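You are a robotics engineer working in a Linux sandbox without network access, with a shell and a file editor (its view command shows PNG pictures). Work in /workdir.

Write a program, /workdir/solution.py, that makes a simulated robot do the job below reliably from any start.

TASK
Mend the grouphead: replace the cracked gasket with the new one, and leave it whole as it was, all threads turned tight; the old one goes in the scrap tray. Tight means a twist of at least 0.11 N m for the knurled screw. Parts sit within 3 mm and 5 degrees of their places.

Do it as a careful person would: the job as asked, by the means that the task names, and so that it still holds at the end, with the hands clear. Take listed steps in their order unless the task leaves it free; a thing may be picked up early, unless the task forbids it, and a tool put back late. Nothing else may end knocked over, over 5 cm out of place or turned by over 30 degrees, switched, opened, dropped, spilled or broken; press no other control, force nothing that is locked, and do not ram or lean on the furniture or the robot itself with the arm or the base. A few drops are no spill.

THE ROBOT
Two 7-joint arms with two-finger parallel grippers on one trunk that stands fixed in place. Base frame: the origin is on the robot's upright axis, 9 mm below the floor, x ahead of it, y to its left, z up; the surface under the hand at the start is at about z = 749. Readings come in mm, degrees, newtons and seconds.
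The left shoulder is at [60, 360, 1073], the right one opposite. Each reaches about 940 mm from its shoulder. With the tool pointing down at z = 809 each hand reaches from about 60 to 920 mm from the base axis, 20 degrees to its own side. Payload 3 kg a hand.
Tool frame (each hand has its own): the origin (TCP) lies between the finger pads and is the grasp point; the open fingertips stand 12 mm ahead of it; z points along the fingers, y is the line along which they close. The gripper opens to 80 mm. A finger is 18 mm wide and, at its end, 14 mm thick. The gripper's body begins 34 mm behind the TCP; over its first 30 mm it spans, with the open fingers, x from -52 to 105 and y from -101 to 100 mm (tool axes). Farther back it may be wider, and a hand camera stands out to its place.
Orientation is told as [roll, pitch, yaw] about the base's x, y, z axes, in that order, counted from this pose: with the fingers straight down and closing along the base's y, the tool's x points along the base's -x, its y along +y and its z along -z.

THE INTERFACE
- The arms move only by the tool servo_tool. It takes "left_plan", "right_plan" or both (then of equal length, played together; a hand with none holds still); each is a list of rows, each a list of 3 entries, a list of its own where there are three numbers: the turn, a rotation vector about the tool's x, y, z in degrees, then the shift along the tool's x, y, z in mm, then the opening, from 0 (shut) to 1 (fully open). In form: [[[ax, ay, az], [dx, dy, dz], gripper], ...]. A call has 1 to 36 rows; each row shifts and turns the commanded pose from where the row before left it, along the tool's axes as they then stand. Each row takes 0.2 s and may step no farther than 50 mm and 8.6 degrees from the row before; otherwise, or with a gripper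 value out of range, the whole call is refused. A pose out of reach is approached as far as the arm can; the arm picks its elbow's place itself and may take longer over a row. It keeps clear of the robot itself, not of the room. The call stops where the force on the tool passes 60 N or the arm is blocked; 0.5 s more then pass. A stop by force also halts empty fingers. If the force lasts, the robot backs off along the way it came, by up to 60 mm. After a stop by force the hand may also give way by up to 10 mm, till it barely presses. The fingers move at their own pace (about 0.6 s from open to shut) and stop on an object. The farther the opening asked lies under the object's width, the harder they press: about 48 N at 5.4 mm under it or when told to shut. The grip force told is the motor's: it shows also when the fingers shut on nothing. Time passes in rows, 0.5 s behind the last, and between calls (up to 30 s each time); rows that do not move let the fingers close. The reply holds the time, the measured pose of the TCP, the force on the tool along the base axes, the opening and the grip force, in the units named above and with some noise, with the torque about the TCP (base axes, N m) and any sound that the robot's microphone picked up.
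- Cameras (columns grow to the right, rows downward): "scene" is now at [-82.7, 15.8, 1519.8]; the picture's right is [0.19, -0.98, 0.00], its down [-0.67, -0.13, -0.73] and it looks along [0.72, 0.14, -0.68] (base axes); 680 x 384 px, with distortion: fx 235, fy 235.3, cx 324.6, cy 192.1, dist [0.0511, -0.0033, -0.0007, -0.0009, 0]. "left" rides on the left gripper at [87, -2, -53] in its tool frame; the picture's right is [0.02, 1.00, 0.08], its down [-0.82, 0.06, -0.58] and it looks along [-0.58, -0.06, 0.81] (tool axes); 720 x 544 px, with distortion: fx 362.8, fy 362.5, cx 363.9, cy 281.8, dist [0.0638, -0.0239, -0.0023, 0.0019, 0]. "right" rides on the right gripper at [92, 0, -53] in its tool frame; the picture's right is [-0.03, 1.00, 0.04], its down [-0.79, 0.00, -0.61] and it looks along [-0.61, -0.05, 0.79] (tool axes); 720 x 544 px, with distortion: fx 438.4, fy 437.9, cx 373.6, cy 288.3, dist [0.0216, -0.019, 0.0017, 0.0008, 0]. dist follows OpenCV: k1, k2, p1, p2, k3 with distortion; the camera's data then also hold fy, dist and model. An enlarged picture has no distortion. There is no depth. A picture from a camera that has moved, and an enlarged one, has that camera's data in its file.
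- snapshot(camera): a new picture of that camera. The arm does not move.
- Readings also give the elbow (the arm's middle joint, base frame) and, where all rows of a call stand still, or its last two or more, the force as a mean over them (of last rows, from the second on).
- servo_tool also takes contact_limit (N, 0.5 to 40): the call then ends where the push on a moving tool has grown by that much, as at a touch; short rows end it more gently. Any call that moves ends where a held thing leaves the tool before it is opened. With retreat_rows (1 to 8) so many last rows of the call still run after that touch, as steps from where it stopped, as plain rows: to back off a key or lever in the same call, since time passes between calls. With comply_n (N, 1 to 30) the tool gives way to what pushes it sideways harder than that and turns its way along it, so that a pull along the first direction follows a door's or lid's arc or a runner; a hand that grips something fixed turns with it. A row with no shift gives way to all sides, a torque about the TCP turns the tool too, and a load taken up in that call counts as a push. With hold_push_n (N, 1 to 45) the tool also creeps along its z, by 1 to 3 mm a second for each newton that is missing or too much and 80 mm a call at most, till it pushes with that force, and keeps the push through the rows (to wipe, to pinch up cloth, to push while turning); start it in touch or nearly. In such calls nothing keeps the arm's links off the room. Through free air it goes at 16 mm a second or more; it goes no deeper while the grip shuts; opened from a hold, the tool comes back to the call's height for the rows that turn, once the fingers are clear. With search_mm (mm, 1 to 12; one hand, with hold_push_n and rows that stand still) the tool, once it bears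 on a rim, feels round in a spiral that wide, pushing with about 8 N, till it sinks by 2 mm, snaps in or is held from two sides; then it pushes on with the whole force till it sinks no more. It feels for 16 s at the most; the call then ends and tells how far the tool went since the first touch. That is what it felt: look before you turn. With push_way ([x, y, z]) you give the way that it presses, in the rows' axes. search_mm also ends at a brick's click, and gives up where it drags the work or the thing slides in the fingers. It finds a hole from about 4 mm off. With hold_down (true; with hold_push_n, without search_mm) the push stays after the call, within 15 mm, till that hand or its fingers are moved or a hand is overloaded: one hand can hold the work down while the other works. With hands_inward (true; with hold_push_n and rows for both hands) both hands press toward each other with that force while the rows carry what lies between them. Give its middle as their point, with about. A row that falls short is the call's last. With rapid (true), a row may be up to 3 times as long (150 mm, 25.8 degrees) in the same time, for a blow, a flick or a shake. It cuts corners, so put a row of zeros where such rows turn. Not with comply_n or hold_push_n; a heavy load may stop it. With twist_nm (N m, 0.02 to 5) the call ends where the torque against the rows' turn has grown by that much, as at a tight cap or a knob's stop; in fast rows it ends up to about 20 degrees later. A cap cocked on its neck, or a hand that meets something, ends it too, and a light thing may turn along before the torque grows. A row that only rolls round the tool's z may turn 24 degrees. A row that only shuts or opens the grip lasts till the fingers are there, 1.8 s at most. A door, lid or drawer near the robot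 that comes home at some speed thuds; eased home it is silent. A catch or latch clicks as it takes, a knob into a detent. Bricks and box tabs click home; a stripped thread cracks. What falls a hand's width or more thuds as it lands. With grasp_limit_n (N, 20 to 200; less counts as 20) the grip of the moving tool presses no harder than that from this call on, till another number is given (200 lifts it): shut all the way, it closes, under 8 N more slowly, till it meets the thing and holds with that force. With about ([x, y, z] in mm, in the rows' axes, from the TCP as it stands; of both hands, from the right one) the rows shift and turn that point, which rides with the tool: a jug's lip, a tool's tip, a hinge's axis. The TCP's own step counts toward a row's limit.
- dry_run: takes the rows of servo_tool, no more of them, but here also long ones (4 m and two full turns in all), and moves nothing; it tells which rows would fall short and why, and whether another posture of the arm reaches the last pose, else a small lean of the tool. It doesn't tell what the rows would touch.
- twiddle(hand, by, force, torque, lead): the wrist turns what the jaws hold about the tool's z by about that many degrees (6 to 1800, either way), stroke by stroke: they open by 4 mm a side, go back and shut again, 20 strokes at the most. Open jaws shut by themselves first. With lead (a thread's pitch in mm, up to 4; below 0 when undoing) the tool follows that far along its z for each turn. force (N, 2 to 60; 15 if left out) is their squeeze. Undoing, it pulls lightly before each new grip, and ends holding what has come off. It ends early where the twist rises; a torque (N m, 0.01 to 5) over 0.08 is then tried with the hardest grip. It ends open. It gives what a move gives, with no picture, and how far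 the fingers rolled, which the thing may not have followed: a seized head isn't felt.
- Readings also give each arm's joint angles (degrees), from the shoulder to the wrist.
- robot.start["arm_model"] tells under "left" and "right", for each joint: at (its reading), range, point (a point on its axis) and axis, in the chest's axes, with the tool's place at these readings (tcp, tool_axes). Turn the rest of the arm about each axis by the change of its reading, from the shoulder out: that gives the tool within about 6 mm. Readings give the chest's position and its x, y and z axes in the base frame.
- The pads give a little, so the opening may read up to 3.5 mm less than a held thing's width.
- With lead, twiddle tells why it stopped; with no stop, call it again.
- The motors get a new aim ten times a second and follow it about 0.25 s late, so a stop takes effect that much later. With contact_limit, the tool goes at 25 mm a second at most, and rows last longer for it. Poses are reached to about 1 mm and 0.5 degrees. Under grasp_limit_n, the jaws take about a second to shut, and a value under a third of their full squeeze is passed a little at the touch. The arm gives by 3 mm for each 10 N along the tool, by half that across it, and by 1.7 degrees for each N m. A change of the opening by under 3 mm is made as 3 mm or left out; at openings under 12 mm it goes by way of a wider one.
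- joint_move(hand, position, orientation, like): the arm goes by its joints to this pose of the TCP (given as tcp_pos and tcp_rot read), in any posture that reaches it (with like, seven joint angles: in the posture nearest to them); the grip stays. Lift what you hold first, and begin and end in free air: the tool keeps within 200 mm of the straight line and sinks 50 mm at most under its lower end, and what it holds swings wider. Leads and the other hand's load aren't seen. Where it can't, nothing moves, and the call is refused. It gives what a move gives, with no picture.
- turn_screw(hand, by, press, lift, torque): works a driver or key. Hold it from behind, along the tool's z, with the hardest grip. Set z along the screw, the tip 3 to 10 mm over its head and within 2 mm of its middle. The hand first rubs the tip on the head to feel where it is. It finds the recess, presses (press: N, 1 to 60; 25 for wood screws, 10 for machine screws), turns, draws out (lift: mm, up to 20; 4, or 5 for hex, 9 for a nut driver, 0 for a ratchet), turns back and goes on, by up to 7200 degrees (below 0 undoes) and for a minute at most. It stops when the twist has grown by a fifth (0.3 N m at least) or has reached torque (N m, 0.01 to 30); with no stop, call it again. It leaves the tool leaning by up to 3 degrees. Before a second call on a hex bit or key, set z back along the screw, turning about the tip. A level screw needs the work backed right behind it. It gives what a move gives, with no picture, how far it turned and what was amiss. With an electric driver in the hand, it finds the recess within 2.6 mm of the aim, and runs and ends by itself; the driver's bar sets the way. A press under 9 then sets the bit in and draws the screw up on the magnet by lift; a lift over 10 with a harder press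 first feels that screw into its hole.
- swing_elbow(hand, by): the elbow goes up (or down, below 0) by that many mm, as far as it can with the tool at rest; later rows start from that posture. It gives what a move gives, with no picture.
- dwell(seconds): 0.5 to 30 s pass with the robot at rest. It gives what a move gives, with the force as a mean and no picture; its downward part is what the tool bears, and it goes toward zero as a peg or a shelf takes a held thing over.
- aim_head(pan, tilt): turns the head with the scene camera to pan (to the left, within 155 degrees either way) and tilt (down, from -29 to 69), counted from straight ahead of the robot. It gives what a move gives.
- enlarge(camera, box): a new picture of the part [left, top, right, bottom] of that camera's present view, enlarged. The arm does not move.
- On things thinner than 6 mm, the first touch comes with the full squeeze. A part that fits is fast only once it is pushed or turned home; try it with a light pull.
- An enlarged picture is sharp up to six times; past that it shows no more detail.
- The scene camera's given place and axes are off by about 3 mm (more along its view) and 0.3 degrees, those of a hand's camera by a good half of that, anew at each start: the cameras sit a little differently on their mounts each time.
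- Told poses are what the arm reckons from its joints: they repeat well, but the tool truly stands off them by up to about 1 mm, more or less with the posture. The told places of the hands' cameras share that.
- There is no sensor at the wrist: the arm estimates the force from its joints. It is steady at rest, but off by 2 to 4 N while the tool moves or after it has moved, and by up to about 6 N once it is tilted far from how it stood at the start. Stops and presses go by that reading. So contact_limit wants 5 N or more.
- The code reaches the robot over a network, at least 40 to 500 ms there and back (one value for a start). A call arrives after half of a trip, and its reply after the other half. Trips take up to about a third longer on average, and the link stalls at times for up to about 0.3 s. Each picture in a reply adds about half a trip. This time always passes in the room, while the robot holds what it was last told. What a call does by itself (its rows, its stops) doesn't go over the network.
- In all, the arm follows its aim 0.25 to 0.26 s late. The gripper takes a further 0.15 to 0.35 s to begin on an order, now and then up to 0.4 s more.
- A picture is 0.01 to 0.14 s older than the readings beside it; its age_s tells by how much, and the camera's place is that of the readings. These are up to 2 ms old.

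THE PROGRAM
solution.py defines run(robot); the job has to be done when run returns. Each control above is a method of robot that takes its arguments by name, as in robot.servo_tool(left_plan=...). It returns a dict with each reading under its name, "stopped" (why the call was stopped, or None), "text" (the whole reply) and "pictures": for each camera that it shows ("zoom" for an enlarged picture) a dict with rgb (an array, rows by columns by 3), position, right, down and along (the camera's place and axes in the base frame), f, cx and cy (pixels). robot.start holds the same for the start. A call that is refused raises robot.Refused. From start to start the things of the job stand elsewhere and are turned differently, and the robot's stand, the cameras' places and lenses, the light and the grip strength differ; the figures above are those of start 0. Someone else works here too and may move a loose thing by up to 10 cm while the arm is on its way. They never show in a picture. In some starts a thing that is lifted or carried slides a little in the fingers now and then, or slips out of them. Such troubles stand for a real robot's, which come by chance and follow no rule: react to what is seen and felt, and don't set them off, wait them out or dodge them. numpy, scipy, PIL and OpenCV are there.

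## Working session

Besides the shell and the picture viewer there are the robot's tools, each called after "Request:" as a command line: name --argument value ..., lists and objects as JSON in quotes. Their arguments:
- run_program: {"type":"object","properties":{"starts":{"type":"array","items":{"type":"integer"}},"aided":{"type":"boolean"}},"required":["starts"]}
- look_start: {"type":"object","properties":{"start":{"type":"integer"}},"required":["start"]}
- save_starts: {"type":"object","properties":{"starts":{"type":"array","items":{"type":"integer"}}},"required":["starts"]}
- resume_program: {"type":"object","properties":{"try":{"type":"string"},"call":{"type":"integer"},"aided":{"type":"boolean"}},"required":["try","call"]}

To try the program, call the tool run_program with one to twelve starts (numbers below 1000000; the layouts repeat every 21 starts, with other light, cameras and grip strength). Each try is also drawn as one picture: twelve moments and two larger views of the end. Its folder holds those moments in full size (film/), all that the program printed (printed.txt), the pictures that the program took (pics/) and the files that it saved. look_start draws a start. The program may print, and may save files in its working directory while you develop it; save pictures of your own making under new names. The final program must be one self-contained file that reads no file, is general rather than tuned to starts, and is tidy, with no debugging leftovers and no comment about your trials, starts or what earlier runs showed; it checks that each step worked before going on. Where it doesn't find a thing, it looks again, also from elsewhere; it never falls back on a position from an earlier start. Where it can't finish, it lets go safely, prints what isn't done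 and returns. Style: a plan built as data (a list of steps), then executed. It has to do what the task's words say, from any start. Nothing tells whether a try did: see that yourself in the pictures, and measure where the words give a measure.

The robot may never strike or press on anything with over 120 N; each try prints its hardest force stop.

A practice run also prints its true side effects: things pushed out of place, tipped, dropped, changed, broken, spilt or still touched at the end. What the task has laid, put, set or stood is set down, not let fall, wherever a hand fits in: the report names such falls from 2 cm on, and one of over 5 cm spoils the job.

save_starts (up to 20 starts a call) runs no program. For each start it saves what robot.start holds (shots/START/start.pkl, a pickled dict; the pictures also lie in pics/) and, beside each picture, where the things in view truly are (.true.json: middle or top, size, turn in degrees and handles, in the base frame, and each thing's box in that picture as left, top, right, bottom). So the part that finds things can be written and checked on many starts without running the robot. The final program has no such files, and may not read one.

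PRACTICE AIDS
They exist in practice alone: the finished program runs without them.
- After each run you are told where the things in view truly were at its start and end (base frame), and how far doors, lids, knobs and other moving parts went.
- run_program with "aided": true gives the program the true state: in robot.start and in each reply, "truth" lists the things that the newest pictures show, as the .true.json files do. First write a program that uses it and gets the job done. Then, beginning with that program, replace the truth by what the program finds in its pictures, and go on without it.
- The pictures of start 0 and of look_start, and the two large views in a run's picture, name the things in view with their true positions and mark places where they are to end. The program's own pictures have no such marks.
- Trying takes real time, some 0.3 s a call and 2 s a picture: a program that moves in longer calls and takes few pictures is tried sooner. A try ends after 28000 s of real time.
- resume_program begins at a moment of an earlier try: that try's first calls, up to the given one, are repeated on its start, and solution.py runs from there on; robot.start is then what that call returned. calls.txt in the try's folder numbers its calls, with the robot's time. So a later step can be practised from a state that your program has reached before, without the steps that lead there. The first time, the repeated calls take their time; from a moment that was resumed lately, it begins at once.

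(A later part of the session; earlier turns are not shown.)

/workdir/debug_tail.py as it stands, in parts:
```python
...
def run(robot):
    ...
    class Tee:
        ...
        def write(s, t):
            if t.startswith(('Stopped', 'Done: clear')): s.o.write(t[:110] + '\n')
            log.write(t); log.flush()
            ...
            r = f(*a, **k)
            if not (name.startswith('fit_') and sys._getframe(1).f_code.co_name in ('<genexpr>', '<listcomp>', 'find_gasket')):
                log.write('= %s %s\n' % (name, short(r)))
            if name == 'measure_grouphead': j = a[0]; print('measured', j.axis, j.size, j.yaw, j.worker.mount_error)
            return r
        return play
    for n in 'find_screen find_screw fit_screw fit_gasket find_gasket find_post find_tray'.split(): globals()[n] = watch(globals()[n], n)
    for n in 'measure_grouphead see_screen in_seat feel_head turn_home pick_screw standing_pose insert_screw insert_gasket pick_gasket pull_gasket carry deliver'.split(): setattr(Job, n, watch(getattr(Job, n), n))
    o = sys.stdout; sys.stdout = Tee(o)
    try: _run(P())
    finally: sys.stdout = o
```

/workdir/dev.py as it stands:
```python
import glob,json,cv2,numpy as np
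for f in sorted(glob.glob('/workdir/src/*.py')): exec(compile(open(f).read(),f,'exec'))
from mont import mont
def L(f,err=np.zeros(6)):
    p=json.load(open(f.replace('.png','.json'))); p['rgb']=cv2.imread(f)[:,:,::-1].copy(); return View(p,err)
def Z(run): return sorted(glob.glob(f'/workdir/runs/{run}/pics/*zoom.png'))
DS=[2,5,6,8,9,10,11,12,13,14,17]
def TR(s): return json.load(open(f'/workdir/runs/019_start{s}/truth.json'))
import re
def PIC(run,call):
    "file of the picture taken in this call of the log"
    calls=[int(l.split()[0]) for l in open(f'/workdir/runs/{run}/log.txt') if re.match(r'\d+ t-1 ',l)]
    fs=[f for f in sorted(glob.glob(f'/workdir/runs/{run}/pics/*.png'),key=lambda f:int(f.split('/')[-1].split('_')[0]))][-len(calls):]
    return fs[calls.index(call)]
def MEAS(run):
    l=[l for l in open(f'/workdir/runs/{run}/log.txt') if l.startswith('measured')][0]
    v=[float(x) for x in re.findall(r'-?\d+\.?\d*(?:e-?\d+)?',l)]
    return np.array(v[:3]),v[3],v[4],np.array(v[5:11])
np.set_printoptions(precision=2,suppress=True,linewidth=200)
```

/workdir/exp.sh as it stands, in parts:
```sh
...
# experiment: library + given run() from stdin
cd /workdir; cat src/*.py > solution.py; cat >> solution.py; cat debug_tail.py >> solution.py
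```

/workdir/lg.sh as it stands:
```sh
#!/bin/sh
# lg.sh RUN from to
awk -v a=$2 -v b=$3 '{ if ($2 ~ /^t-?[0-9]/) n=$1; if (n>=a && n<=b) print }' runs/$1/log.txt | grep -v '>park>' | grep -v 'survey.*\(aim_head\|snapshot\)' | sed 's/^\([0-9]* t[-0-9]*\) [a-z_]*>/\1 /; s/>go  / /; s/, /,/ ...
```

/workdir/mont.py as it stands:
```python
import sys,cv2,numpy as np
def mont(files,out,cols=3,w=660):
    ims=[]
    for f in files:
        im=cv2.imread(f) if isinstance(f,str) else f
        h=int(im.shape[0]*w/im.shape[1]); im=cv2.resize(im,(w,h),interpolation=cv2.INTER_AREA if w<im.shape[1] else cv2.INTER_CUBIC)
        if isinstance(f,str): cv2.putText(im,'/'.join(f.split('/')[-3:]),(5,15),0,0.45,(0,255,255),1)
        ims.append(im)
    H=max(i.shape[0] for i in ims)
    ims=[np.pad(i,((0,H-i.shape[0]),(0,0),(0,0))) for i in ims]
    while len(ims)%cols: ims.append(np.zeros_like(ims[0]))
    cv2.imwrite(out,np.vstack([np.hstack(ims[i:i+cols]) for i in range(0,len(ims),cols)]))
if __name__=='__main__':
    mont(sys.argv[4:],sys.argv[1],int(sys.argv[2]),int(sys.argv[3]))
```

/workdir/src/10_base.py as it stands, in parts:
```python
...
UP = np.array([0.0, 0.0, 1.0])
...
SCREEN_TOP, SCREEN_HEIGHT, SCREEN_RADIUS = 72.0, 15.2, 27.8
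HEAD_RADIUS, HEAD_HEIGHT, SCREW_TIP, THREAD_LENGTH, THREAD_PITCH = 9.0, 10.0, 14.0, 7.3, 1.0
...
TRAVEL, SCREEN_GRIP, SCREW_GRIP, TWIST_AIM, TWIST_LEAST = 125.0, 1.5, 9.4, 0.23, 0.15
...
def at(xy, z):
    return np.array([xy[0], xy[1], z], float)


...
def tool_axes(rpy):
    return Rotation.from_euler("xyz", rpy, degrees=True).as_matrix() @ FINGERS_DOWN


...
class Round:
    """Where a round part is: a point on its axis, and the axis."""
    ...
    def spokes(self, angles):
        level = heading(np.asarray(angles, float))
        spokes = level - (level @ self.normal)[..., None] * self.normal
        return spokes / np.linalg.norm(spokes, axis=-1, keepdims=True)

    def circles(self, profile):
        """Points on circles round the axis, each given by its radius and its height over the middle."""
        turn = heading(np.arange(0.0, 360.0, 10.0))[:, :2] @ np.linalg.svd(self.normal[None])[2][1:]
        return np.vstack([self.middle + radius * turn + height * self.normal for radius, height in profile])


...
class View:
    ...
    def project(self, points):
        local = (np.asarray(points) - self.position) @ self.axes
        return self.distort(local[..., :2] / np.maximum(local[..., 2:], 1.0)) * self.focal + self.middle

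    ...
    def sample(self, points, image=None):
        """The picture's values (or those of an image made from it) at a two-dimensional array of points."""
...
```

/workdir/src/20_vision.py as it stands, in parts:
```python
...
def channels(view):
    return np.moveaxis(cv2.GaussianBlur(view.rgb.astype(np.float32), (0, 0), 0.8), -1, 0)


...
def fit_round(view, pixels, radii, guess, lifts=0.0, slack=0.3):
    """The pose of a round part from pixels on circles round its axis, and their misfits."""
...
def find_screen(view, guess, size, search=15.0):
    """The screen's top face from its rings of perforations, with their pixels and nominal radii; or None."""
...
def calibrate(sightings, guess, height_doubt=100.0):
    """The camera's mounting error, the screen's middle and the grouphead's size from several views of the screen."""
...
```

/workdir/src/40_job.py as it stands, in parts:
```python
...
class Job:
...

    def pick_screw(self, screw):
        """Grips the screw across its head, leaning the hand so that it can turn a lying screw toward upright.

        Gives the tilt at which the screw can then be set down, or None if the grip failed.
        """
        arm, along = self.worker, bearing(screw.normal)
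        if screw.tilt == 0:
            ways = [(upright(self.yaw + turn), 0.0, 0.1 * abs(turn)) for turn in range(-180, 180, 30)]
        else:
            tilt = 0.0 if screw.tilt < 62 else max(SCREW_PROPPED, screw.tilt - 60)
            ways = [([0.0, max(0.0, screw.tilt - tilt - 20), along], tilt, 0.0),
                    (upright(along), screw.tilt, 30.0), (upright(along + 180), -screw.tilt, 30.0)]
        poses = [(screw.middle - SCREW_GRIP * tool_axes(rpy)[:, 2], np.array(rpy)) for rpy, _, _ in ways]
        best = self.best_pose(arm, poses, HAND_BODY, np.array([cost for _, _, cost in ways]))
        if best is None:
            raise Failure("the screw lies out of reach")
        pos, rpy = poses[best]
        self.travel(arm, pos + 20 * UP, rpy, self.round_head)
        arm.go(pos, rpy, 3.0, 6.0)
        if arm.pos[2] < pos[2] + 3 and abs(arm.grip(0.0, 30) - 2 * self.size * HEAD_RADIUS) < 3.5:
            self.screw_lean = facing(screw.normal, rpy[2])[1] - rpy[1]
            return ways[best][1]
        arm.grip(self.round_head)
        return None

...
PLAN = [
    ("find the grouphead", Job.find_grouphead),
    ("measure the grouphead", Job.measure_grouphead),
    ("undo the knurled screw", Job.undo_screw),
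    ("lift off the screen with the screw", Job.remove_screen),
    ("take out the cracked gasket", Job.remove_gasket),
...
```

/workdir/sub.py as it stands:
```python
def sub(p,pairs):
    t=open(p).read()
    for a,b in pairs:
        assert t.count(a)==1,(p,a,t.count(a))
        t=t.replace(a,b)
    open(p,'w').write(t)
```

View /workdir/m.png

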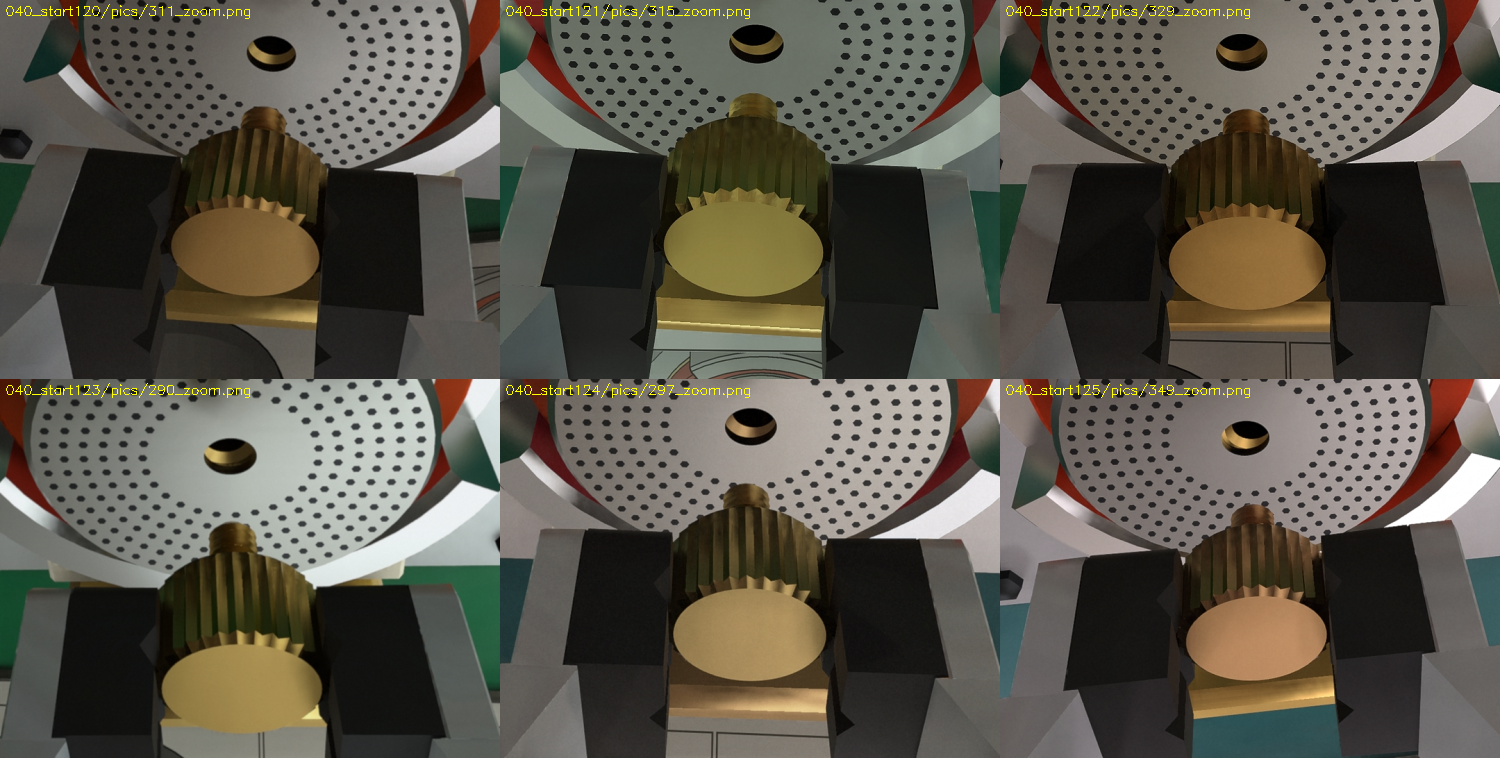

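```bash
cd /workdir && ./lg.sh 040_start122 398 436 150 | sed 's/insert_screw>//'; echo; ./lg.sh 040_start125 438 462 150 | sed 's/insert_screw>//'
```

```text
398 t974 carry  l [751.4,7.3,858.8] [0.0,0.0,3.5] w17.2 F[-2.0,-0.9,0.1] M-0.09 e1173  
= carry True
399 t-1 screw_in_hand>look>enlarged enlarge 
= fit_screw (R([747.53   7.55 855.05] t24.3 b-172) 0.61)
400 t-1 look>enlarged enlarge 
= find_screen (R([751.54   7.8  823.79] t0.0 b8) #232 #232)
= standing_pose ([756.31   7.04 840.16] [ 0.   24.27  3.5 ])
401 t976 insert_screw l [751.9,7.6,859.0] [0.0,0.0,3.5] w17.2 F[-1.5,-1.3,-0.7] M-0.08 e1173  
402 t978 settle l [751.8,11.6,852.4] [0.1,10.0,3.5] w17.2 F[1.0,-0.2,-1.1] M-0.01 e1059  left hand out of reach,approached as far as the 
403 t986 insert_screw l [732.6,25.1,840.9] [-0.2,17.1,3.5] w17.2 F[1.2,1.1,-0.9] M0.07 e1069  
404 t987 insert_screw l [732.1,25.2,844.2] [-0.2,17.2,3.5] w17.2 F[0.2,0.0,0.4] M0.00 e1067  
405 t988 settle l [732.2,25.2,844.2] [-0.2,17.2,3.5] w17.2 F[0.1,0.0,0.4] M-0.01 e1067  left hand out of reach,approached as far as the a
406 t994 insert_screw l [725.6,26.8,840.1] [-0.4,19.1,3.4] w17.2 F[0.4,-0.5,0.3] M0.02 e1078  left hand out of reach,approached as far as the arm can:
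407 t996 insert_screw l [719.6,28.9,848.4] [-0.3,21.2,4.0] w17.2 F[1.9,0.5,-1.1] M-0.10 e1076  
408 t-1 screw_in_hand>look>enlarged enlarge 
= fit_screw (R([717.07  28.66 839.11] t16.7 b-2) 0.88)
409 t-1 look>enlarged enlarge 
= find_screen None
= standing_pose ([752.32   7.12 847.95] [0.   4.58 4.  ])
410 t998 insert_screw l [719.1,29.4,850.8] [-0.2,21.2,3.9] w17.2 F[0.9,0.7,-1.0] M0.02 e1084  
411 t1001 settle l [751.2,14.9,851.3] [0.0,4.6,3.8] w17.2 F[-0.2,-1.3,-1.2] M0.04 e1152  
412 t1002 settle l [751.7,15.0,851.9] [0.0,4.6,3.8] w17.2 F[0.0,-0.7,-0.5] M0.04 e1152  
413 t1003 settle l [751.7,15.0,851.8] [0.0,4.6,3.8] w17.2 F[0.0,-0.6,-0.5] M0.04 e1152  
414 t1004 settle l [751.7,15.0,851.8] [0.0,4.6,3.8] w17.2 F[0.0,-0.6,-0.5] M0.04 e1152  
415 t1009 insert_screw l [752.2,14.4,839.9] [0.0,4.6,3.8] w17.2 F[-0.1,0.2,-1.4] M0.16 e1144  
416 t1011 insert_screw l [753.0,14.6,851.3] [0.0,4.6,3.8] w17.2 F[-0.5,-1.3,-0.8] M-0.24 e1148  
417 t1012 settle l [752.7,7.5,851.7] [0.0,4.6,3.8] w17.2 F[-1.2,0.3,-0.4] M-0.04 e1142  
418 t1014 settle l [753.0,7.7,852.0] [0.0,4.6,3.8] w17.2 F[-1.2,0.4,-0.4] M-0.05 e1142  
419 t1015 settle l [753.2,6.5,851.8] [0.0,4.6,4.3] w17.2 F[-0.7,-0.6,0.4] M-0.09 e1141  
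420 t1016 settle l [752.2,6.6,851.7] [0.0,4.6,4.3] w17.2 F[-0.7,-0.1,0.9] M-0.09 e1143  
421 t1020 insert_screw l [753.7,6.6,838.9] [0.0,4.6,4.3] w17.2 F[0.8,-0.3,-0.1] M0.02 e1133  
422 t1022 insert_screw l [754.8,6.8,858.6] [0.0,4.6,4.3] w17.2 F[-0.9,-2.2,0.6] M-0.11 e1141  
423 t-1 screw_in_hand>look>enlarged enlarge 
= fit_screw (R([751.77   6.33 852.74] t9.8 b161) 0.61)
424 t-1 look>enlarged enlarge 
= find_screen (R([751.47   7.57 823.83] t0.2 b23) #221 #221)
= standing_pose ([753.74   8.96 843.6 ] [ 0.   13.67  4.3 ])
425 t1024 insert_screw l [754.7,6.8,858.5] [0.0,4.6,4.3] w17.2 F[-0.9,-2.1,0.6] M-0.09 e1141  
426 t1026 settle l [751.8,13.8,851.9] [0.3,10.2,4.2] w17.2 F[0.7,0.4,0.4] M0.00 e1083  
427 t1027 settle l [750.4,15.5,850.7] [0.0,11.1,4.1] w17.2 F[2.2,-0.3,-0.6] M0.05 e1076  
428 t1028 settle l [749.4,16.5,849.6] [0.0,11.5,4.1] w17.2 F[0.1,-0.5,-1.7] M0.11 e1070  
429 t1030 settle l [748.6,17.1,849.3] [0.1,11.7,4.1] w17.2 F[0.4,-0.2,-1.4] M0.08 e1071  
430 t1036 insert_screw l [745.9,18.7,838.9] [-0.5,12.9,4.3] w17.2 F[-0.8,-0.4,0.9] M0.11 e1071 row 21: TOUCH 
431 t1037 insert_screw l [745.8,19.0,847.8] [-0.5,12.9,4.3] w17.2 F[0.4,0.1,1.2] M-0.12 e1081  
432 t1039 settle l [744.6,17.4,848.1] [-0.5,12.9,4.3] w17.2 F[1.1,0.7,-0.4] M0.01 e1089  
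433 t1045 insert_screw l [744.3,14.9,837.9] [-0.5,12.9,4.3] w17.2 F[1.2,0.8,-0.1] M-0.06 e1062 row 26: TOUCH 
434 t1047 insert_screw l [741.9,15.6,851.2] [0.3,13.3,4.4] w17.2 F[1.9,-0.9,-0.8] M-0.18 e1073  left hand out of reach,approached as far as the arm ca
435 t-1 screw_in_hand>look>enlarged enlarge 
= fit_screw (R([741.25  15.74 841.55] t0.6 b151) 0.88)
436 t-1 look>enlarged enlarge 
= find_screen (R([752.2   8.  823.7] t0.4 b171) #100 #100)
= standing_pose ([752.8    8.96 847.98] [ 0.  13.3  4.4])

438 t1016 carry  l [774.3,70.4,835.9] [0.0,0.0,-2.1] w15.5 F[-1.0,0.6,0.3] M-0.12 e1170  
= carry True
439 t-1 screw_in_hand>look>enlarged enlarge 
= fit_screw (R([766.91  71.3  834.23] t23.9 b174) 0.68)
440 t-1 look>enlarged enlarge 
= find_screen (R([773.45  70.06 800.56] t0.1 b20) #240 #240)
= standing_pose ([781.    69.8  811.88] [ 0.   23.89 -2.1 ])
441 t1018 insert_screw l [774.1,70.4,835.7] [0.0,0.0,-2.1] w15.5 F[-1.3,0.3,0.5] M-0.10 e1170  
442 t1020 settle l [775.7,74.4,827.3] [-0.1,10.2,-2.0] w15.5 F[1.3,-1.2,-1.0] M0.08 e1050  left hand out of reach,approached as far as th
443 t1028 insert_screw l [755.7,85.7,815.2] [-0.3,16.5,-1.7] w15.5 F[1.2,-0.3,-0.4] M0.09 e1044  
444 t1029 insert_screw l [755.8,85.7,815.4] [-0.3,16.4,-1.7] w15.5 F[1.1,-0.1,-0.2] M0.08 e1045  
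445 t1030 settle l [755.8,85.7,815.3] [-0.3,16.4,-1.7] w15.5 F[1.3,-0.1,-0.3] M0.08 e1045  left hand out of reach,approached as far as th
446 t1032 insert_screw l [754.1,85.9,815.0] [-0.3,17.0,-1.7] w15.5 F[2.1,-0.4,0.0] M-0.09 e1063  left hand out of reach,approached as far as the arm c
447 t1034 insert_screw l [747.9,88.4,821.1] [-0.5,18.9,-2.2] w15.5 F[1.7,-0.1,-0.1] M-0.12 e1063  
448 t-1 screw_in_hand>look>enlarged enlarge 
= fit_screw (R([746.11  88.   811.55] t14.9 b-2) 0.72)
449 t-1 look>enlarged enlarge 
= find_screen None
= standing_pose ([774.13  70.61 823.05] [ 0.    4.03 -2.2 ])
450 t1037 insert_screw l [747.2,88.8,827.6] [-0.4,19.0,-2.2] w15.5 F[2.0,-1.2,-0.7] M-0.14 e1073  
451 t1040 settle l [774.9,77.9,827.0] [0.4,3.9,-1.9] w15.5 F[-0.8,0.4,1.3] M-0.04 e1149  
452 t1040 settle l [774.9,77.8,827.0] [0.4,3.9,-1.9] w15.5 F[-0.6,0.3,1.2] M-0.08 e1149  
453 t1042 settle l [774.8,76.6,826.9] [-0.1,3.9,-2.0] w15.5 F[0.1,1.2,0.7] M-0.03 e1150  
454 t1043 settle l [774.0,78.0,827.0] [-0.1,3.9,-2.0] w15.5 F[0.4,-0.9,0.3] M-0.04 e1152  
455 t1047 insert_screw l [775.2,77.2,814.8] [-0.1,3.9,-2.0] w15.5 F[2.2,-0.1,2.7] M-0.08 e1143  
456 t1049 insert_screw l [775.0,77.4,826.0] [-0.1,3.9,-2.0] w15.5 F[0.7,-0.4,-1.4] M-0.04 e1149  
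457 t1051 settle l [774.5,70.5,826.0] [0.0,4.0,-2.5] w15.5 F[1.5,0.7,-0.3] M-0.07 e1145  
458 t1055 insert_screw l [774.2,71.1,815.1] [-0.1,3.9,-2.5] w15.5 F[2.0,0.6,1.1] M0.03 e1140  
459 t1057 insert_screw l [774.1,71.0,835.2] [-0.1,4.4,-2.0] w15.5 F[1.2,-0.3,-2.5] M-0.17 e1148  
460 t-1 screw_in_hand>look>enlarged enlarge 
= fit_screw (R([759.4   72.71 841.82] t28.8 b168) 0.46)
= insert_screw False
461 t1058 set_screw_aside>carry l [774.0,71.1,849.3] [-0.1,4.4,-2.0] w15.5 F[0.9,-0.6,-1.4] M-0.09 e1156  
462 t1062 set_screw_aside>carry  l [623.6,248.5,768.8] [0.1,0.2,-11.1] w15.5 F[0.9,-1.1,0.1] M-0.06 e1286  
= carry True
```

```bash
cd /workdir && cat t_screw.py | head -40; cat > t_head.py <<'E'
from dev import *
HEAD_FACE=8.1
def find_head(view, guess, size):
    face = Round(guess.middle + size * HEAD_HEIGHT / 2 * guess.normal, guess.normal)
    for _ in range(2):
        lines = face.middle + np.arange(0.0, 16.0, 0.05)[:, None] * face.spokes(np.arange(0.0, 360.0, 4.0))[:, None]
        light = np.log(view.sample(lines, cv2.GaussianBlur(view.rgb, (0, 0), 1.0)) + 15)
        slope = np.linalg.norm(ndimage.gaussian_filter1d(light, 2.0, axis=1, order=1, mode="nearest"), axis=-1)
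        first = ((slope > 0.008) & (slope == ndimage.maximum_filter1d(slope, 7, axis=1))).argmax(1)
        px=view.project(lines[np.arange(len(lines)), first])
        face, misfit = fit_round(view, px, size * HEAD_FACE, face, slack=0.2)
    return Round(face.middle - size * HEAD_HEIGHT / 2 * face.normal, face.normal), np.mean(misfit < 0.15), px
if __name__=='__main__':
  ims=[]
  for s in (120,121,122,123,124,125):
    run=f'040_start{s}'; ax,size,yaw,err=MEAS(run); print(run,size)
    pos=None;k=0
    for l in open(f'runs/{run}/log.txt'):
        m=re.search(r' [lr] \[([^]]*)\] \[([^]]*)\]',l)
        if m: pos=np.array(eval(m[1])); rpy=np.array(eval(m[2]))
        if 'screw_in_hand' in l and k<7:
            k+=1
            v=L(PIC(run,int(l.split()[0])),err); A=tool_axes(rpy)
            r,sh,px=find_head(v,Round(pos+SCREW_GRIP*A[:,2],-A[:,2]),size)
            n=A.T@r.normal
            print(' ',l.split()[0],'ins' if 'insert' in l else 'mat',A.T@(r.middle-pos),np.degrees(n[:2]),'%.2f'%sh, 'tip',A.T@(r.middle-14*size*r.normal-pos))
E
python3 t_head.py
```

```text
from dev import *
import time
D=[]
for run in sorted(glob.glob('runs/03[2-6]_start*')):
    ax,s,yaw,err=MEAS('024_start'+run.split('start')[1]); d=json.load(open(run+'/d.json'))
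    z=sorted(glob.glob(run+'/pics/*zoom.png'))[-9:]
    for k,idx in enumerate(((1,2,3),(5,6,7))):
        views=[L(z[i],err) for i in idx]; c=np.array(d['data'][k]['centre']); t=time.time()
        sc=find_screw(views,c,s,25.0)
        if sc: print(run,'err',sc.middle-sc.normal*s*4.5-c,'h',(sc.middle[2]-ax[2])/s,'tilt %.1f'%sc.tilt,'%.1fs'%(time.time()-t)); D.append((views,sc,s,k))Traceback (most recent call last):
  File "/workdir/t_head.py", line 16, in <module>
    run=f'040_start{s}'; ax,size,yaw,err=MEAS(run); print(run,size)
                                         ~~~~^^^^^
  File "/workdir/dev.py", line 16, in MEAS
    l=[l for l in open(f'/workdir/runs/{run}/log.txt') if l.startswith('measured')][0]
      ~~~~~~~~~~~~~~~~~~~~~~~~~~~~~~~~~~~~~~~~~~~~~~~~~~~~~~~~~~~~~~~~~~~~~~~~~~~~~^^^
IndexError: list index out of range
```

```bash
cd /workdir && grep -n 'measur' runs/040_start120/log.txt | tail -3 | cut -c1-200; grep -c . runs/040_start120/log.txt; head -c 600 runs/040_start120/printed.txt
```

```text
48:38 t59 measure_grouphead>look_at>travel>rise>go  r [751.6, -210.2, 943.0] [-0.1, 0.0, 12.2] w80.1 F[-1.5, 1.7, -0.3] M-0.03 e1283  
49:39 t-1 measure_grouphead>look_at>look snapshot 
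50:Done: measure the grouphead.
663
Stopped: the screw does not go back into its hole. Not done: put back the screw; turn the screw tight; clear t
```

```bash
cd /workdir && python3 - <<'E'
from sub import sub
sub('debug_tail.py',[("    o = sys.stdout; sys.stdout = Tee(o)","    PLAN[:] = [(n, getattr(Job, f.__name__, f)) for n, f in PLAN]\n    o = sys.stdout; sys.stdout = Tee(o)")])
from dev import *
for s in range(120,126):
    run=f'040_start{s}'; lg=open(f'runs/{run}/log.txt').read().split('\n')
    top=np.array([float(x) for x in re.search(r'\[([^]]*)\]',[l for l in lg if l.startswith('= see_screen')][0])[1].split()])
    S=[]
    for l in lg:
        if 'sight_screen>look' in l:
            v=L(PIC(run,int(l.split()[0]))); f=find_screen(v,top,1.0)
            if f: S.append((v,*f[1:]))
    err,top2,size=calibrate(S,top,0.05)
    t='measured %s %s %s %s\n'%(at(top2,top2[2]-size*SCREEN_TOP),size,0.0,err); print(len(S),t,end='')
    open(f'runs/{run}/log.txt','a').write(t)
E
python3 t_head.py
```

```text
7 measured [ 751.87 -210.06  742.12] 0.9899401347810649 0.0 [ 1.2   2.08  3.27  0.04  0.19 -0.01]
7 measured [ 768.23 -116.33  734.75] 1.0729834592237832 0.0 [ 1.82 -0.87  2.37 -0.07 -0.04  0.03]
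7 measured [750.31   7.6  749.74] 1.0299661242563922 0.0 [-0.38 -0.78 -0.39 -0.06 -0.08 -0.06]
7 measured [766.     6.05 740.35] 1.0631878610465417 0.0 [ 0.45 -2.29  2.26  0.02  0.11 -0.1 ]
7 measured [752.85 244.11 730.24] 1.0216921029020174 0.0 [-0.02 -1.24 -2.57 -0.14  0.03  0.03]
7 measured [773.54  71.43 733.12] 0.9330469394511381 0.0 [-0.68  0.14 -3.52  0.05 -0.   -0.08]
040_start120 0.9899401347810649
  218 mat [-1.2   0.12 10.58] [0.37 0.31] 0.66 tip [-1.29  0.05 24.44]
  282 ins [-2.65 -0.52 11.8 ] [1.02 0.26] 0.49 tip [-2.9  -0.58 25.66]
  285 mat [-0.91  0.25  9.54] [0.3 0.2] 0.70 tip [-0.98  0.21 23.4 ]
  313 ins [-3.53 -0.39  9.66] [ 0.56 -0.34] 0.53 tip [-3.66 -0.31 23.52]
  316 mat [-1.8   0.21  9.87] [ 0.58 -0.52] 0.70 tip [-1.94  0.34 23.73]
  371 mat [ 81.38  11.8  -40.96] [39.44 20.55] 1.00 tip [ 71.84   6.83 -32.22]
  453 mat [ 75.49  10.32 -48.75] [33.86 -3.69] 1.00 tip [ 67.3   11.21 -37.61]
040_start121 1.0729834592237832
  218 mat [-1.06  0.61 10.21] [-0.02 -0.15] 0.72 tip [-1.06  0.65 25.23]
  286 ins [-0.77 -0.52 10.58] [ 0.3 -0.2] 0.92 tip [-0.85 -0.47 25.6 ]
  289 mat [-0.7  -0.07 10.05] [ 0.33 -0.26] 0.97 tip [-0.79 -0.   25.07]
  317 ins [-0.43  0.05  9.65] [0.15 0.02] 0.86 tip [-0.47  0.05 24.67]
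  320 mat [0.06 0.4  9.74] [0.07 0.02] 0.84 tip [ 0.05  0.39 24.76]
040_start122 1.0299661242563922
  233 mat [-0.73  0.36  9.87] [-0.28 -0.06] 0.42 tip [-0.66  0.37 24.29]
  301 ins [-1.17 -0.33  9.85] [0.39 0.48] 0.54 tip [-1.27 -0.45 24.27]
  304 mat [-1.3  -0.23  9.9 ] [0.26 0.85] 0.46 tip [-1.36 -0.45 24.32]
  368 ins [ 90.     5.13 -42.09] [6.02 6.68] 1.00 tip [ 88.48   3.45 -27.85]
  371 mat [ 74.42   0.89 -44.42] [0.88 3.32] 1.00 tip [ 74.19   0.05 -30.03]
  399 ins [ 89.54   7.14 -43.92] [-1.31  0.38] 1.00 tip [ 89.86   7.04 -29.51]
  408 ins [ 90.78   4.7  -42.96] [3.67 0.31] 1.00 tip [ 89.86   4.62 -28.57]
040_start123 1.0631878610465417
  199 mat [-1.22 -0.15 10.46] [ 0.07 -1.01] 0.79 tip [-1.24  0.11 25.34]
  265 ins [-1.52  0.02  9.64] [-0.03 -0.07] 0.74 tip [-1.51  0.04 24.53]
040_start124 1.0216921029020174
  207 mat [-1.15 -0.42 10.38] [ 0.12 -0.02] 0.73 tip [-1.18 -0.42 24.68]
  272 ins [-1.31  0.03 10.21] [ 0.24 -0.13] 0.71 tip [-1.37  0.06 24.52]
  275 mat [-2.72  0.16 10.37] [ 0.6  -0.34] 0.64 tip [-2.87  0.25 24.68]
  303 ins [-1.1  -0.31 10.27] [ 0.19 -0.26] 0.77 tip [-1.15 -0.25 24.57]
  306 mat [-1.08 -0.01  9.87] [ 0.14 -0.11] 0.76 tip [-1.11  0.02 24.17]
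  334 ins [-0.12  0.36  9.87] [0.02 0.01] 0.73 tip [-0.13  0.36 24.18]
  337 mat [-1.47 -0.13 10.28] [ 0.29 -0.25] 0.68 tip [-1.55 -0.07 24.58]
040_start125 0.9330469394511381
  202 mat [-0.83 -0.22  9.9 ] [-0.02  0.52] 0.81 tip [-0.82 -0.34 22.96]
  320 ins [-1.26 -0.4   9.57] [ 0.35 -0.01] 0.70 tip [-1.34 -0.4  22.63]
  323 mat [-1.99  0.14  8.57] [ 0.35 -0.01] 0.69 tip [-2.07  0.14 21.64]
  408 ins [ 77.84  -3.48 -47.88] [ 0.84 -6.28] 0.59 tip [ 77.64  -2.05 -34.89]
  411 mat [ 78.61   1.25 -49.7 ] [-1.63 -1.17] 1.00 tip [ 78.99   1.51 -36.64]
  439 ins [ 78.21  -3.1  -48.21] [ 0.21 -5.6 ] 0.53 tip [ 78.16  -1.82 -35.21]
  448 ins [ 78.06   1.89 -49.71] [-0.61 -0.57] 1.00 tip [ 78.2    2.02 -36.65]
```

```bash
cd /workdir && cat > t_head2.py <<'E'
from t_head import *
import sys
fs=[]
for s,c in ((120,282),(120,371),(122,233),(122,368),(125,408),(124,275)):
    run=f'040_start{s}'; ax,size,yaw,err=MEAS(run)
    for l in open(f'runs/{run}/log.txt'):
        m=re.search(r' [lr] \[([^]]*)\] \[([^]]*)\]',l)
        if m: pos=np.array(eval(m[1])); rpy=np.array(eval(m[2]))
        if l.startswith('%d '%c): break
    v=L(PIC(run,c),err); A=tool_axes(rpy); print(PIC(run,c),v.rgb.shape,v.focal,v.middle)
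    r,sh,px=find_head(v,Round(pos+SCREW_GRIP*A[:,2],-A[:,2]),size)
    im=v.rgb[:,:,::-1].copy()
    for p in px: cv2.circle(im,tuple(int(round(x)) for x in p),2,(255,0,255),-1)
    cv2.imwrite(f'/tmp/h{s}_{c}.png',im); fs.append(f'/tmp/h{s}_{c}.png')
import subprocess
subprocess.run(['python3','mont.py','m.png','3','500']+fs)
E
python3 t_head2.py
```

```text
/workdir/runs/040_start120/pics/311_zoom.png (546, 720, 3) [1210.3 1210.3] [ 460.6 -185.4]
/workdir/runs/040_start120/pics/403_zoom.png (546, 720, 3) [1189.6 1189.6] [ 462.  -185.1]
/workdir/runs/040_start122/pics/257_zoom.png (546, 720, 3) [1201. 1201.] [ 305.7 -196.8]
/workdir/runs/040_start122/pics/398_zoom.png (546, 720, 3) [1201. 1201.] [ 311.1 -196.8]
/workdir/runs/040_start125/pics/441_zoom.png (546, 720, 3) [1304.3 1304.3] [462.4 -90.5]
/workdir/runs/040_start124/pics/300_zoom.png (546, 720, 3) [1312.9 1312.9] [ 274.4 -260. ]
```

View /workdir/m.png

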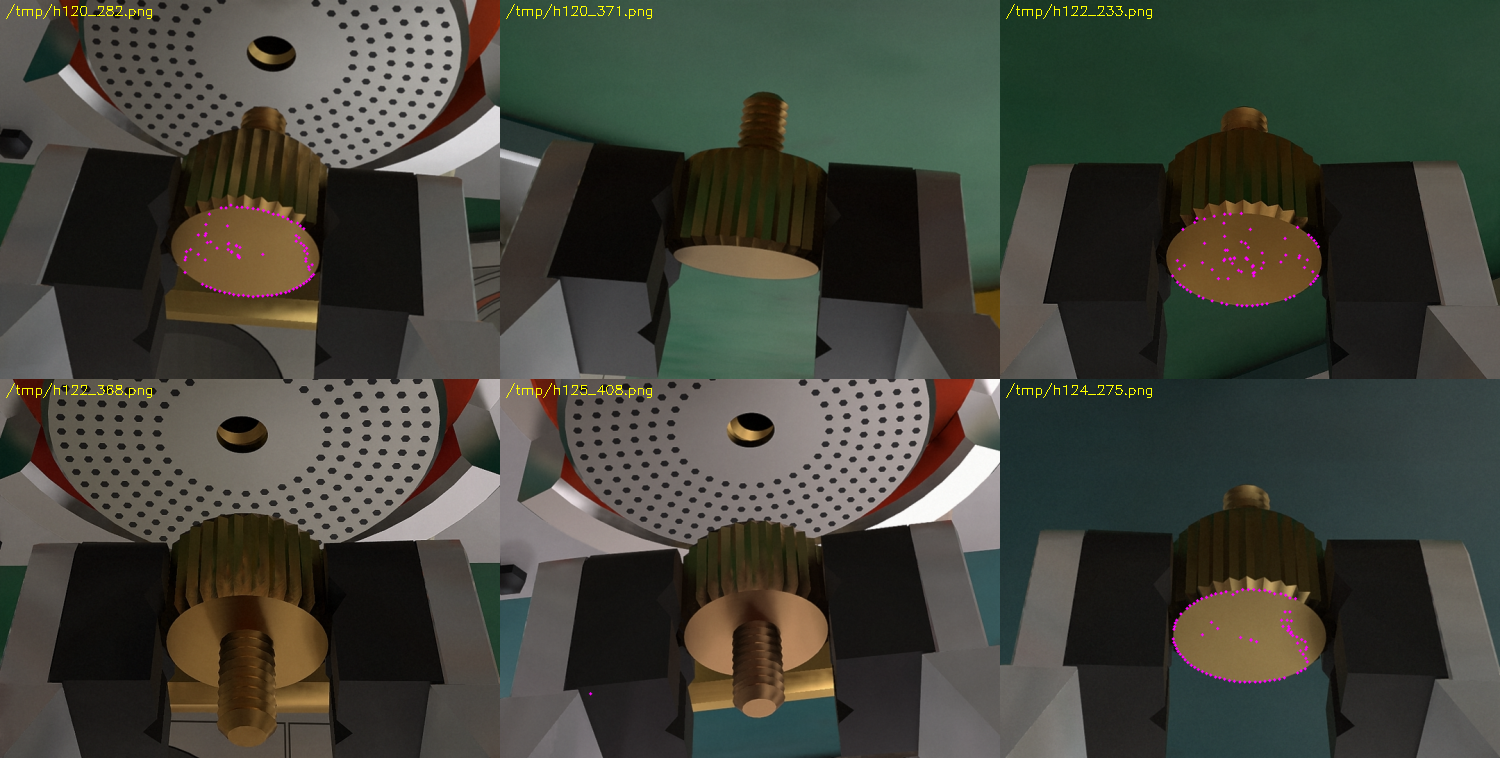

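```bash
cd /workdir && for s in 120 121 122 124 125; do echo == $s; awk '/Done: put back the screen/{f=1} f' runs/040_start$s/log.txt | grep -B0 '^= \(find_screw\|pick_screw\|standing\)' | sed 's/= //; s/find_screw R/F/; s/standing_pose/S/; s/pick_screw/P/; s/  */ /g' | tr '\n' ' ' | sed 's/ F(/\nF(/g' | cut -c1-170; echo; done
```

```text
== 120
F([ 614.86 -148.11 755.69] t0.0 b0) -- P 0.00 -- S ([635.2 -60.4 765.55] [ 0. 0.2 27.5]) --
F([634.11 -60.54 755.67] t0.0 b0) -- P 0.00 -- S ([ 614.27 -148.89 765.8 ] [ 0. -0.1 20.6]) --
F([ 615.58 -148.04 755.41] t178.0 b139) -- P 117.96 --
F([636.34 -58.03 751.57] t52.8 b-159) -- P 0.00 -- S ([ 612.8 -149.11 764.74] [ 0. -20.3 21. ]) --
F([ 615.06 -148.08 756. ] t175.8 b25) -- P 175.81 --
F([634.54 -60.32 755.7 ] t175.4 b-171) -- P 115.39 --
F([ 616.42 -145.32 751.9 ] t53.0 b-167) -- P 0.00 -- S ([634.82 -53.94 766.46] [ 0. -33.19 28. ]) --
F([625.4 -60.17 750.67] t89.2 b-143) -- P 53.00 --
F([ 618.82 -153.06 751.73] t52.9 b20) -- P 52.92 

== 121
F([623.5 -93.34 749.86] t0.0 b0) -- P 0.00 -- S ([627.44 -8.46 759.76] [ 0. 0.1 31.6]) --
F([627.11 -8.34 750. ] t0.0 b0) -- P 0.00 -- S ([616.8 63.92 759.06] [ 0. -0.2 36.9]) --
F([617.21 64.4 749.91] t176.8 b150) -- P 116.84 --
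F([628.25 -30.77 745.69] t50.9 b-150) -- P 0.00 --
F([624.59 44.57 744.6 ] t89.8 b74) -- P 53.00 --
F([628.25 -55.93 745.51] t51.1 b29) -- P 51.10 --
F([623.83 28.21 745.88] t52.0 b35) -- P 52.02 --
F([627.99 -72.24 745.6 ] t51.7 b27) -- P 51.65 --
F([627.52 16.15 745.61] t52.5 b34) -- P 52.46 

== 122
F([587.81 23.72 763.54] t0.0 b0) -- P 0.00 -- S ([580.78 112.13 772.98] [ 0. 0.1 -25.2]) --
F([580.44 111.75 763.32] t0.0 b0) -- P None -- find_screw None -- find_screw None --
F([591.36 39.19 754.35] t0.0 b0) -- P 0.00 -- S ([579.94 128.51 772.37] [ 0. -0.1 -23.9]) --
F([579.72 128.5 754.39] t0.0 b0) -- P 0.00 -- S ([756.31 7.04 840.16] [ 0. 24.27 3.5 ]) -- S ([752.32 7.12 847.95] [0. 4.58 4. ]) -- S ([753.74 8.96 843.6 ] [ 0. 13.67 4.
F([587.91 32.22 754.43] t178.9 b-165) -- P None --
F([587.74 32.15 754.3 ] t0.0 b0) -- P 0.00 -- S ([577.94 124.71 774.57] [ 0. 0.2 -24.4]) --
F([578.98 125.53 754. ] t0.0 b0) -- P 0.00 -- S ([756. 7.93 842.99] [ 0. 14.3 3.5]) -- S ([753.47 7.66 848.89] [ 0. 13.6 3.8]) -- S ([750.74 7.32 846.64] [0. 3. 4.]) -- S
F([582.73 30.75 754.38] t0.0 b0) -- P 0.00 -- S ([579.02 120.44 774.13] [ 0. 0. -24.7]) --
F([574.56 121.66 754.41] t178.5 b-45) -- P 178.46 

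== 124
F([608.24 239.64 744.51] t0.0 b0) -- P 0.00 -- S ([582.95 335.88 753.95] [ 0. 0.1 -2.7]) --
F([584.02 335.98 744.34] t0.0 b0) -- P 0.00 -- S ([606.09 247.46 751. ] [ 0. 0. -11.5]) --
F([605.85 247.21 744.48] t0.0 b0) -- P 0.00 -- S ([579.65 343.97 754.13] [ 0. -0.3 -1.5]) --
F([580.21 343.72 744.36] t0.0 b0) -- P 0.00 -- S ([606.04 255.41 751.95] [ 0. 3.66 -10.6 ]) --
F([605.27 255.59 744.77] t0.0 b0) -- P 0.00 -- S ([579.52 351.96 754.7 ] [ 0. 0. -0.8]) --
F([580.21 352.48 744.5 ] t179.9 b107) -- P -179.92 --
F([595.94 267.38 744.65] t179.6 b-90) -- P 119.55 --
F([573.8 363.55 740.54] t52.5 b-179) -- P 0.00 -- S ([596.16 277.14 754.02] [ 0. -20.1 -9.1]) --
F([599.47 276.05 744.41] t0.0 b0) -- P 0.00 -- S ([571.8 367.77 753.73] [0. 0.2 0.9]) 

== 125
F([631.4 89.28 745.73] t179.1 b30) -- P 179.09 --
F([628.44 183.85 746. ] t178.7 b23) -- P 178.74 --
F([623.8 91.51 745.95] t0.0 b0) -- P 0.00 -- S ([622.77 188.16 754.33] [ 0. 0. -17.1]) --
F([623.01 187.97 745.76] t179.4 b-2) -- P 179.44 --
F([624.22 95.62 745.96] t0.0 b0) -- P None -- find_screw None --
F([684.83 91.15 737.69] t0.0 b0) -- P 0.00 -- S ([623.14 156.1 756.29] [ 0. 4.58 -19.8 ]) --
F([622.61 157.05 737.41] t0.0 b0) -- P 0.00 -- S ([781. 69.8 811.88] [ 0. 23.89 -2.1 ]) -- S ([774.13 70.61 823.05] [ 0. 4.03 -2.2 ]) -- S ([623.71 248.36 756.41] [ 0. 11
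F([620.66 249.54 737.54] t178.1 b-9) -- P 178.07 --
F([636.33 156.3 737.82] t0.0 b0) -- P 0.00 -- S ([622.93 244.29 756.89] [ 0. 9.18 -11.5 ]) 
```

```bash
cd /workdir && ./lg.sh 040_start122 302 345 140 | sed 's/set_screw_aside>//; s/see_screw>//' | grep -v 'travel'; 
```

```text
302 t757 carry l [751.6,8.8,873.5] [-0.2,-0.2,3.5] w17.4 F[-1.3,-0.8,-2.6] M-0.15 e1182  
303 t760 carry  l [579.4,112.2,785.6] [0.0,0.1,-25.2] w17.4 F[-0.1,0.3,0.3] M0.00 e1296  
= carry True
304 t-1 screw_in_hand>look>enlarged enlarge 
= fit_screw (R([578.85 112.27 776.74] t1.2 b41) 0.97)
= standing_pose ([580.78 112.13 772.98] [  0.    0.1 -25.2])
305 t762 set_screw_aside l [580.9,111.6,778.8] [0.0,0.2,-25.1] w17.4 F[-0.7,-0.1,-1.8] M0.15 e1291  
306 t765 feel l [581.0,111.7,772.9] [0.0,0.2,-25.2] w17.4 F[0.9,-1.5,-0.5] M0.20 e1288 row 6: TOUCH 
307 t766 let_go>grip  l [581.0,111.7,772.9] [0.0,0.2,-25.1] w26.5 F[0.9,-1.5,-0.2] M0.20 e1288  
308 t768 let_go l [580.8,112.1,797.9] [0.0,0.2,-25.1] w26.5 F[0.1,-0.5,-0.5] M-0.21 e1302  
312 t-1 refit_screen>see_screen>screen_near>look_at>look>enlarged enlarge 
= find_screen (R([751.31   7.8  824.07] t0.2 b1) #256 #256)
= see_screen R([751.42   7.74 823.9 ] t0.0 b0)
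317 t-1 survey>enlarged enlarge 
= find_tray Tray(middle=array([704.75,236.86,749.7 ]),bearing=19.29004669189453,width=114.91474533081055)
320 t-1 screw_near>look_at>look>enlarged enlarge 
322 t-1 screw_near>look_at>look>enlarged enlarge 
324 t-1 screw_near>look_at>look>enlarged enlarge 
= fit_screw (R([580.44 111.75 763.32] t0.0 b0) 0.90)
= find_screw R([580.44 111.75 763.32] t0.0 b0)
328 t812 pick_screw l [580.7,111.9,772.9] [0.1,0.1,3.4] w30.4 F[-1.2,0.7,-0.7] M0.02 e1286  
329 t815 pick_screw>grip  l [580.7,112.1,773.0] [-0.1,0.1,3.4] w0.0 F[0.1,-0.7,-0.3] M0.03 e1286  
330 t816 pick_screw>grip  l [580.7,112.1,773.0] [-0.1,0.1,3.4] w30.9 F[0.1,-0.7,-0.3] M0.04 e1286  
= pick_screw None
334 t-1 refit_screen>see_screen>screen_near>look_at>look>enlarged enlarge 
= find_screen (R([751.31   8.04 823.85] t0.2 b-3) #256 #256)
= see_screen R([751.27   8.06 823.9 ] t0.0 b0)
339 t-1 survey>enlarged enlarge 
= find_tray Tray(middle=array([704.75,236.86,749.7 ]),bearing=19.29004669189453,width=114.91474533081055)
342 t-1 screw_near>look_at>look>enlarged enlarge 
344 t-1 screw_near>look_at>look>enlarged enlarge 
```

```bash
cd /workdir
cat > t_head.py <<'E'
from dev import *
import sys
HEAD_FACE=8.1
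TH=float(sys.argv[1]) if len(sys.argv)>1 else 0.015
def find_head(view, guess, size):
    face = Round(guess.middle + size * HEAD_HEIGHT / 2 * guess.normal, guess.normal)
    for _ in range(2):
        lines = face.middle + np.arange(0.0, 16.0, 0.05)[:, None] * face.spokes(np.arange(0.0, 360.0, 4.0))[:, None]
        light = np.log(view.sample(lines, cv2.GaussianBlur(view.rgb.astype(np.float32), (0, 0), 1.2)) + 30)
        slope = np.linalg.norm(ndimage.gaussian_filter1d(light, 2.0, axis=1, order=1, mode="nearest"), axis=-1)
        first = ((slope > TH) & (slope == ndimage.maximum_filter1d(slope, 7, axis=1))).argmax(1)
        px=view.project(lines[np.arange(len(lines)), first])
        face, misfit = fit_round(view, px, size * HEAD_FACE, face, slack=0.2)
    return Round(face.middle - size * HEAD_HEIGHT / 2 * face.normal, face.normal), np.mean(misfit < 0.15), px, np.percentile(slope[:,20:120],[50,99.9])*1000
if __name__=='__main__':
  for s in (120,121,122,123,124,125):
    run=f'040_start{s}'; ax,size,yaw,err=MEAS(run); print(run,size)
    pos=None;k=0
    for l in open(f'runs/{run}/log.txt'):
        m=re.search(r' [lr] \[([^]]*)\] \[([^]]*)\]',l)
        if m: pos=np.array(eval(m[1])); rpy=np.array(eval(m[2]))
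        if 'aside>feel' in l and 0<k<=3 and tip is not None: print('     tip over bench at touch %.2f'%((pos+tool_axes(rpy)@tip)[2]-ax[2])); tip=None
        if 'screw_in_hand' in l:
          k+=1
          if k<=3:
            v=L(PIC(run,int(l.split()[0])),err); A=tool_axes(rpy)
            r,sh,px,no=find_head(v,Round(pos+SCREW_GRIP*A[:,2],-A[:,2]),size)
            n=A.T@r.normal; tip=A.T@(r.middle-14*size*r.normal-pos)
            print(' ',l.split()[0],'ins' if 'insert' in l else 'mat',np.degrees(n[:2]),'%.2f'%sh, 'tip',tip,no)
E
python3 t_head.py 0.012
cat > t_flip.py <<'E'
from dev import *
for s in (120,121,122,124,125):
    run=f'040_start{s}'; ax,size,yaw,err=MEAS(run); cs=[]; out=[]
    for l in open(f'runs/{run}/log.txt'):
        if 'screw_near>look_at>look' in l: cs.append(int(l.split()[0]))
        if l.startswith('= find_screw R'):
            m=np.array([float(x) for x in re.search(r'\[([^]]*)\]',l)[1].split()]); t=float(re.search(r' t([\d.]+)',l)[1])
            if t<25 or t>155:
                pts=Round(m,UP).circles(size*np.array([[r,5.0] for r in np.arange(0.5,6.6,0.5)]))[None]
                ro=[np.ptp(np.percentile(np.log(v.sample(pts,channels(v)[0])+15),[3,97])) for v in (L(PIC(run,c),err) for c in cs[-3:])]
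                out.append('h%.0f:%s'%((m[2]-ax[2])/size,np.array(ro)))
    print(s,*out)
E
python3 t_flip.py
```

```text
040_start120 0.9899401347810649
  218 mat [0.2  0.29] 0.80 tip [-0.92  0.07 24.24] [ 0.94 14.94]
     tip over bench at touch 0.04
  282 ins [-0.11  0.01] 0.83 tip [-0.   -0.46 24.06] [1.58 9.67]
  285 mat [0.13 0.11] 0.79 tip [-0.58  0.25 23.18] [ 1.07 15.48]
     tip over bench at touch 0.30
040_start121 1.0729834592237832
  218 mat [-0.08 -0.31] 0.96 tip [-0.79  0.68 25.08] [ 0.97 11.13]
     tip over bench at touch 0.06
  286 ins [ 0.28 -0.13] 0.92 tip [-0.69 -0.49 25.51] [0.81 3.68]
  289 mat [ 0.27 -0.26] 0.99 tip [-0.65  0.01 24.99] [1.33 5.43]
     tip over bench at touch 0.76
040_start122 1.0299661242563922
  233 mat [-0.43 -0.16] 0.97 tip [-0.23  0.4  24.04] [1.77 7.04]
     tip over bench at touch -0.08
  301 ins [0.05 0.24] 0.79 tip [-0.43 -0.41 23.82] [1.45 6.71]
  304 mat [-0.1   0.45] 0.94 tip [-0.19 -0.35 23.67] [1.74 7.48]
     tip over bench at touch -0.51
040_start123 1.0631878610465417
  199 mat [-0.13 -0.91] 0.94 tip [-0.66  0.1  25.06] [1.04 5.04]
     tip over bench at touch -0.52
  265 ins [0.11 0.02] 0.72 tip [-1.81  0.   24.66] [0.83 8.4 ]
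040_start124 1.0216921029020174
  207 mat [-0.1  0.1] 0.97 tip [-0.63 -0.44 24.37] [1.41 6.54]
     tip over bench at touch -0.21
  272 ins [ 0.13 -0.09] 0.84 tip [-1.06  0.05 24.34] [1.38 7.62]
  275 mat [ 0.4  -0.21] 0.78 tip [-2.02  0.23 24.18] [ 1.47 13.55]
     tip over bench at touch -0.72
040_start125 0.9330469394511381
  202 mat [-0.11  0.42] 0.98 tip [-0.61 -0.3  22.83] [1.2 7.3]
     tip over bench at touch 0.15
  320 ins [-0.02  0.05] 0.94 tip [-0.49 -0.37 22.12] [1.15 8.32]
  323 mat [-0.13  0.02] 0.98 tip [-0.94  0.19 20.97] [1.21 8.08]
     tip over bench at touch 0.60
120 h14:[0.15 0.07 0.03] h14:[0.14 0.08 0.03] h14:[0.14 0.07 0.04] h13:[0.15 0.07 0.03] h14:[0.15 0.07 0.03] h14:[0.15 0.07 0.04]
121 h14:[0.13 0.05 0.1 ] h14:[0.09 0.05 0.1 ] h14:[0.15 0.04 0.08] h14:[0.14 0.06 0.07]
122 h13:[0.12 0.03 0.07] h13:[0.13 0.03 0.07] h13:[0.09 0.04 0.07] h4:[0.82 0.77 0.57] h5:[0.85 0.72 0.58] h5:[0.85 0.75 0.61] h4:[0.83 0.75 0.6 ] h4:[0.84 0.77 0.6 ] h5:[0.8  0.75 0.59] h5:[0.81 0.72 0.57]
124 h14:[0.08 0.06 0.07] h14:[0.09 0.06 0.08] h14:[0.07 0.04 0.11] h14:[0.1  0.05 0.08] h14:[0.07 0.03 0.1 ] h14:[0.09 0.05 0.07] h14:[0.08 0.03 0.1 ] h14:[0.08 0.04 0.1 ] h14:[0.09 0.03 0.1 ]
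125 h14:[0.12 0.05 0.07] h14:[0.12 0.05 0.06] h14:[0.1  0.03 0.09] h14:[0.12 0.05 0.05] h14:[0.11 0.03 0.09] h14:[0.12 0.05 0.06] h5:[0.88 0.92 0.74] h5:[0.8  0.93 0.79] h5:[0.8  0.95 0.76] h5:[0.82 0.92 0.75]
```

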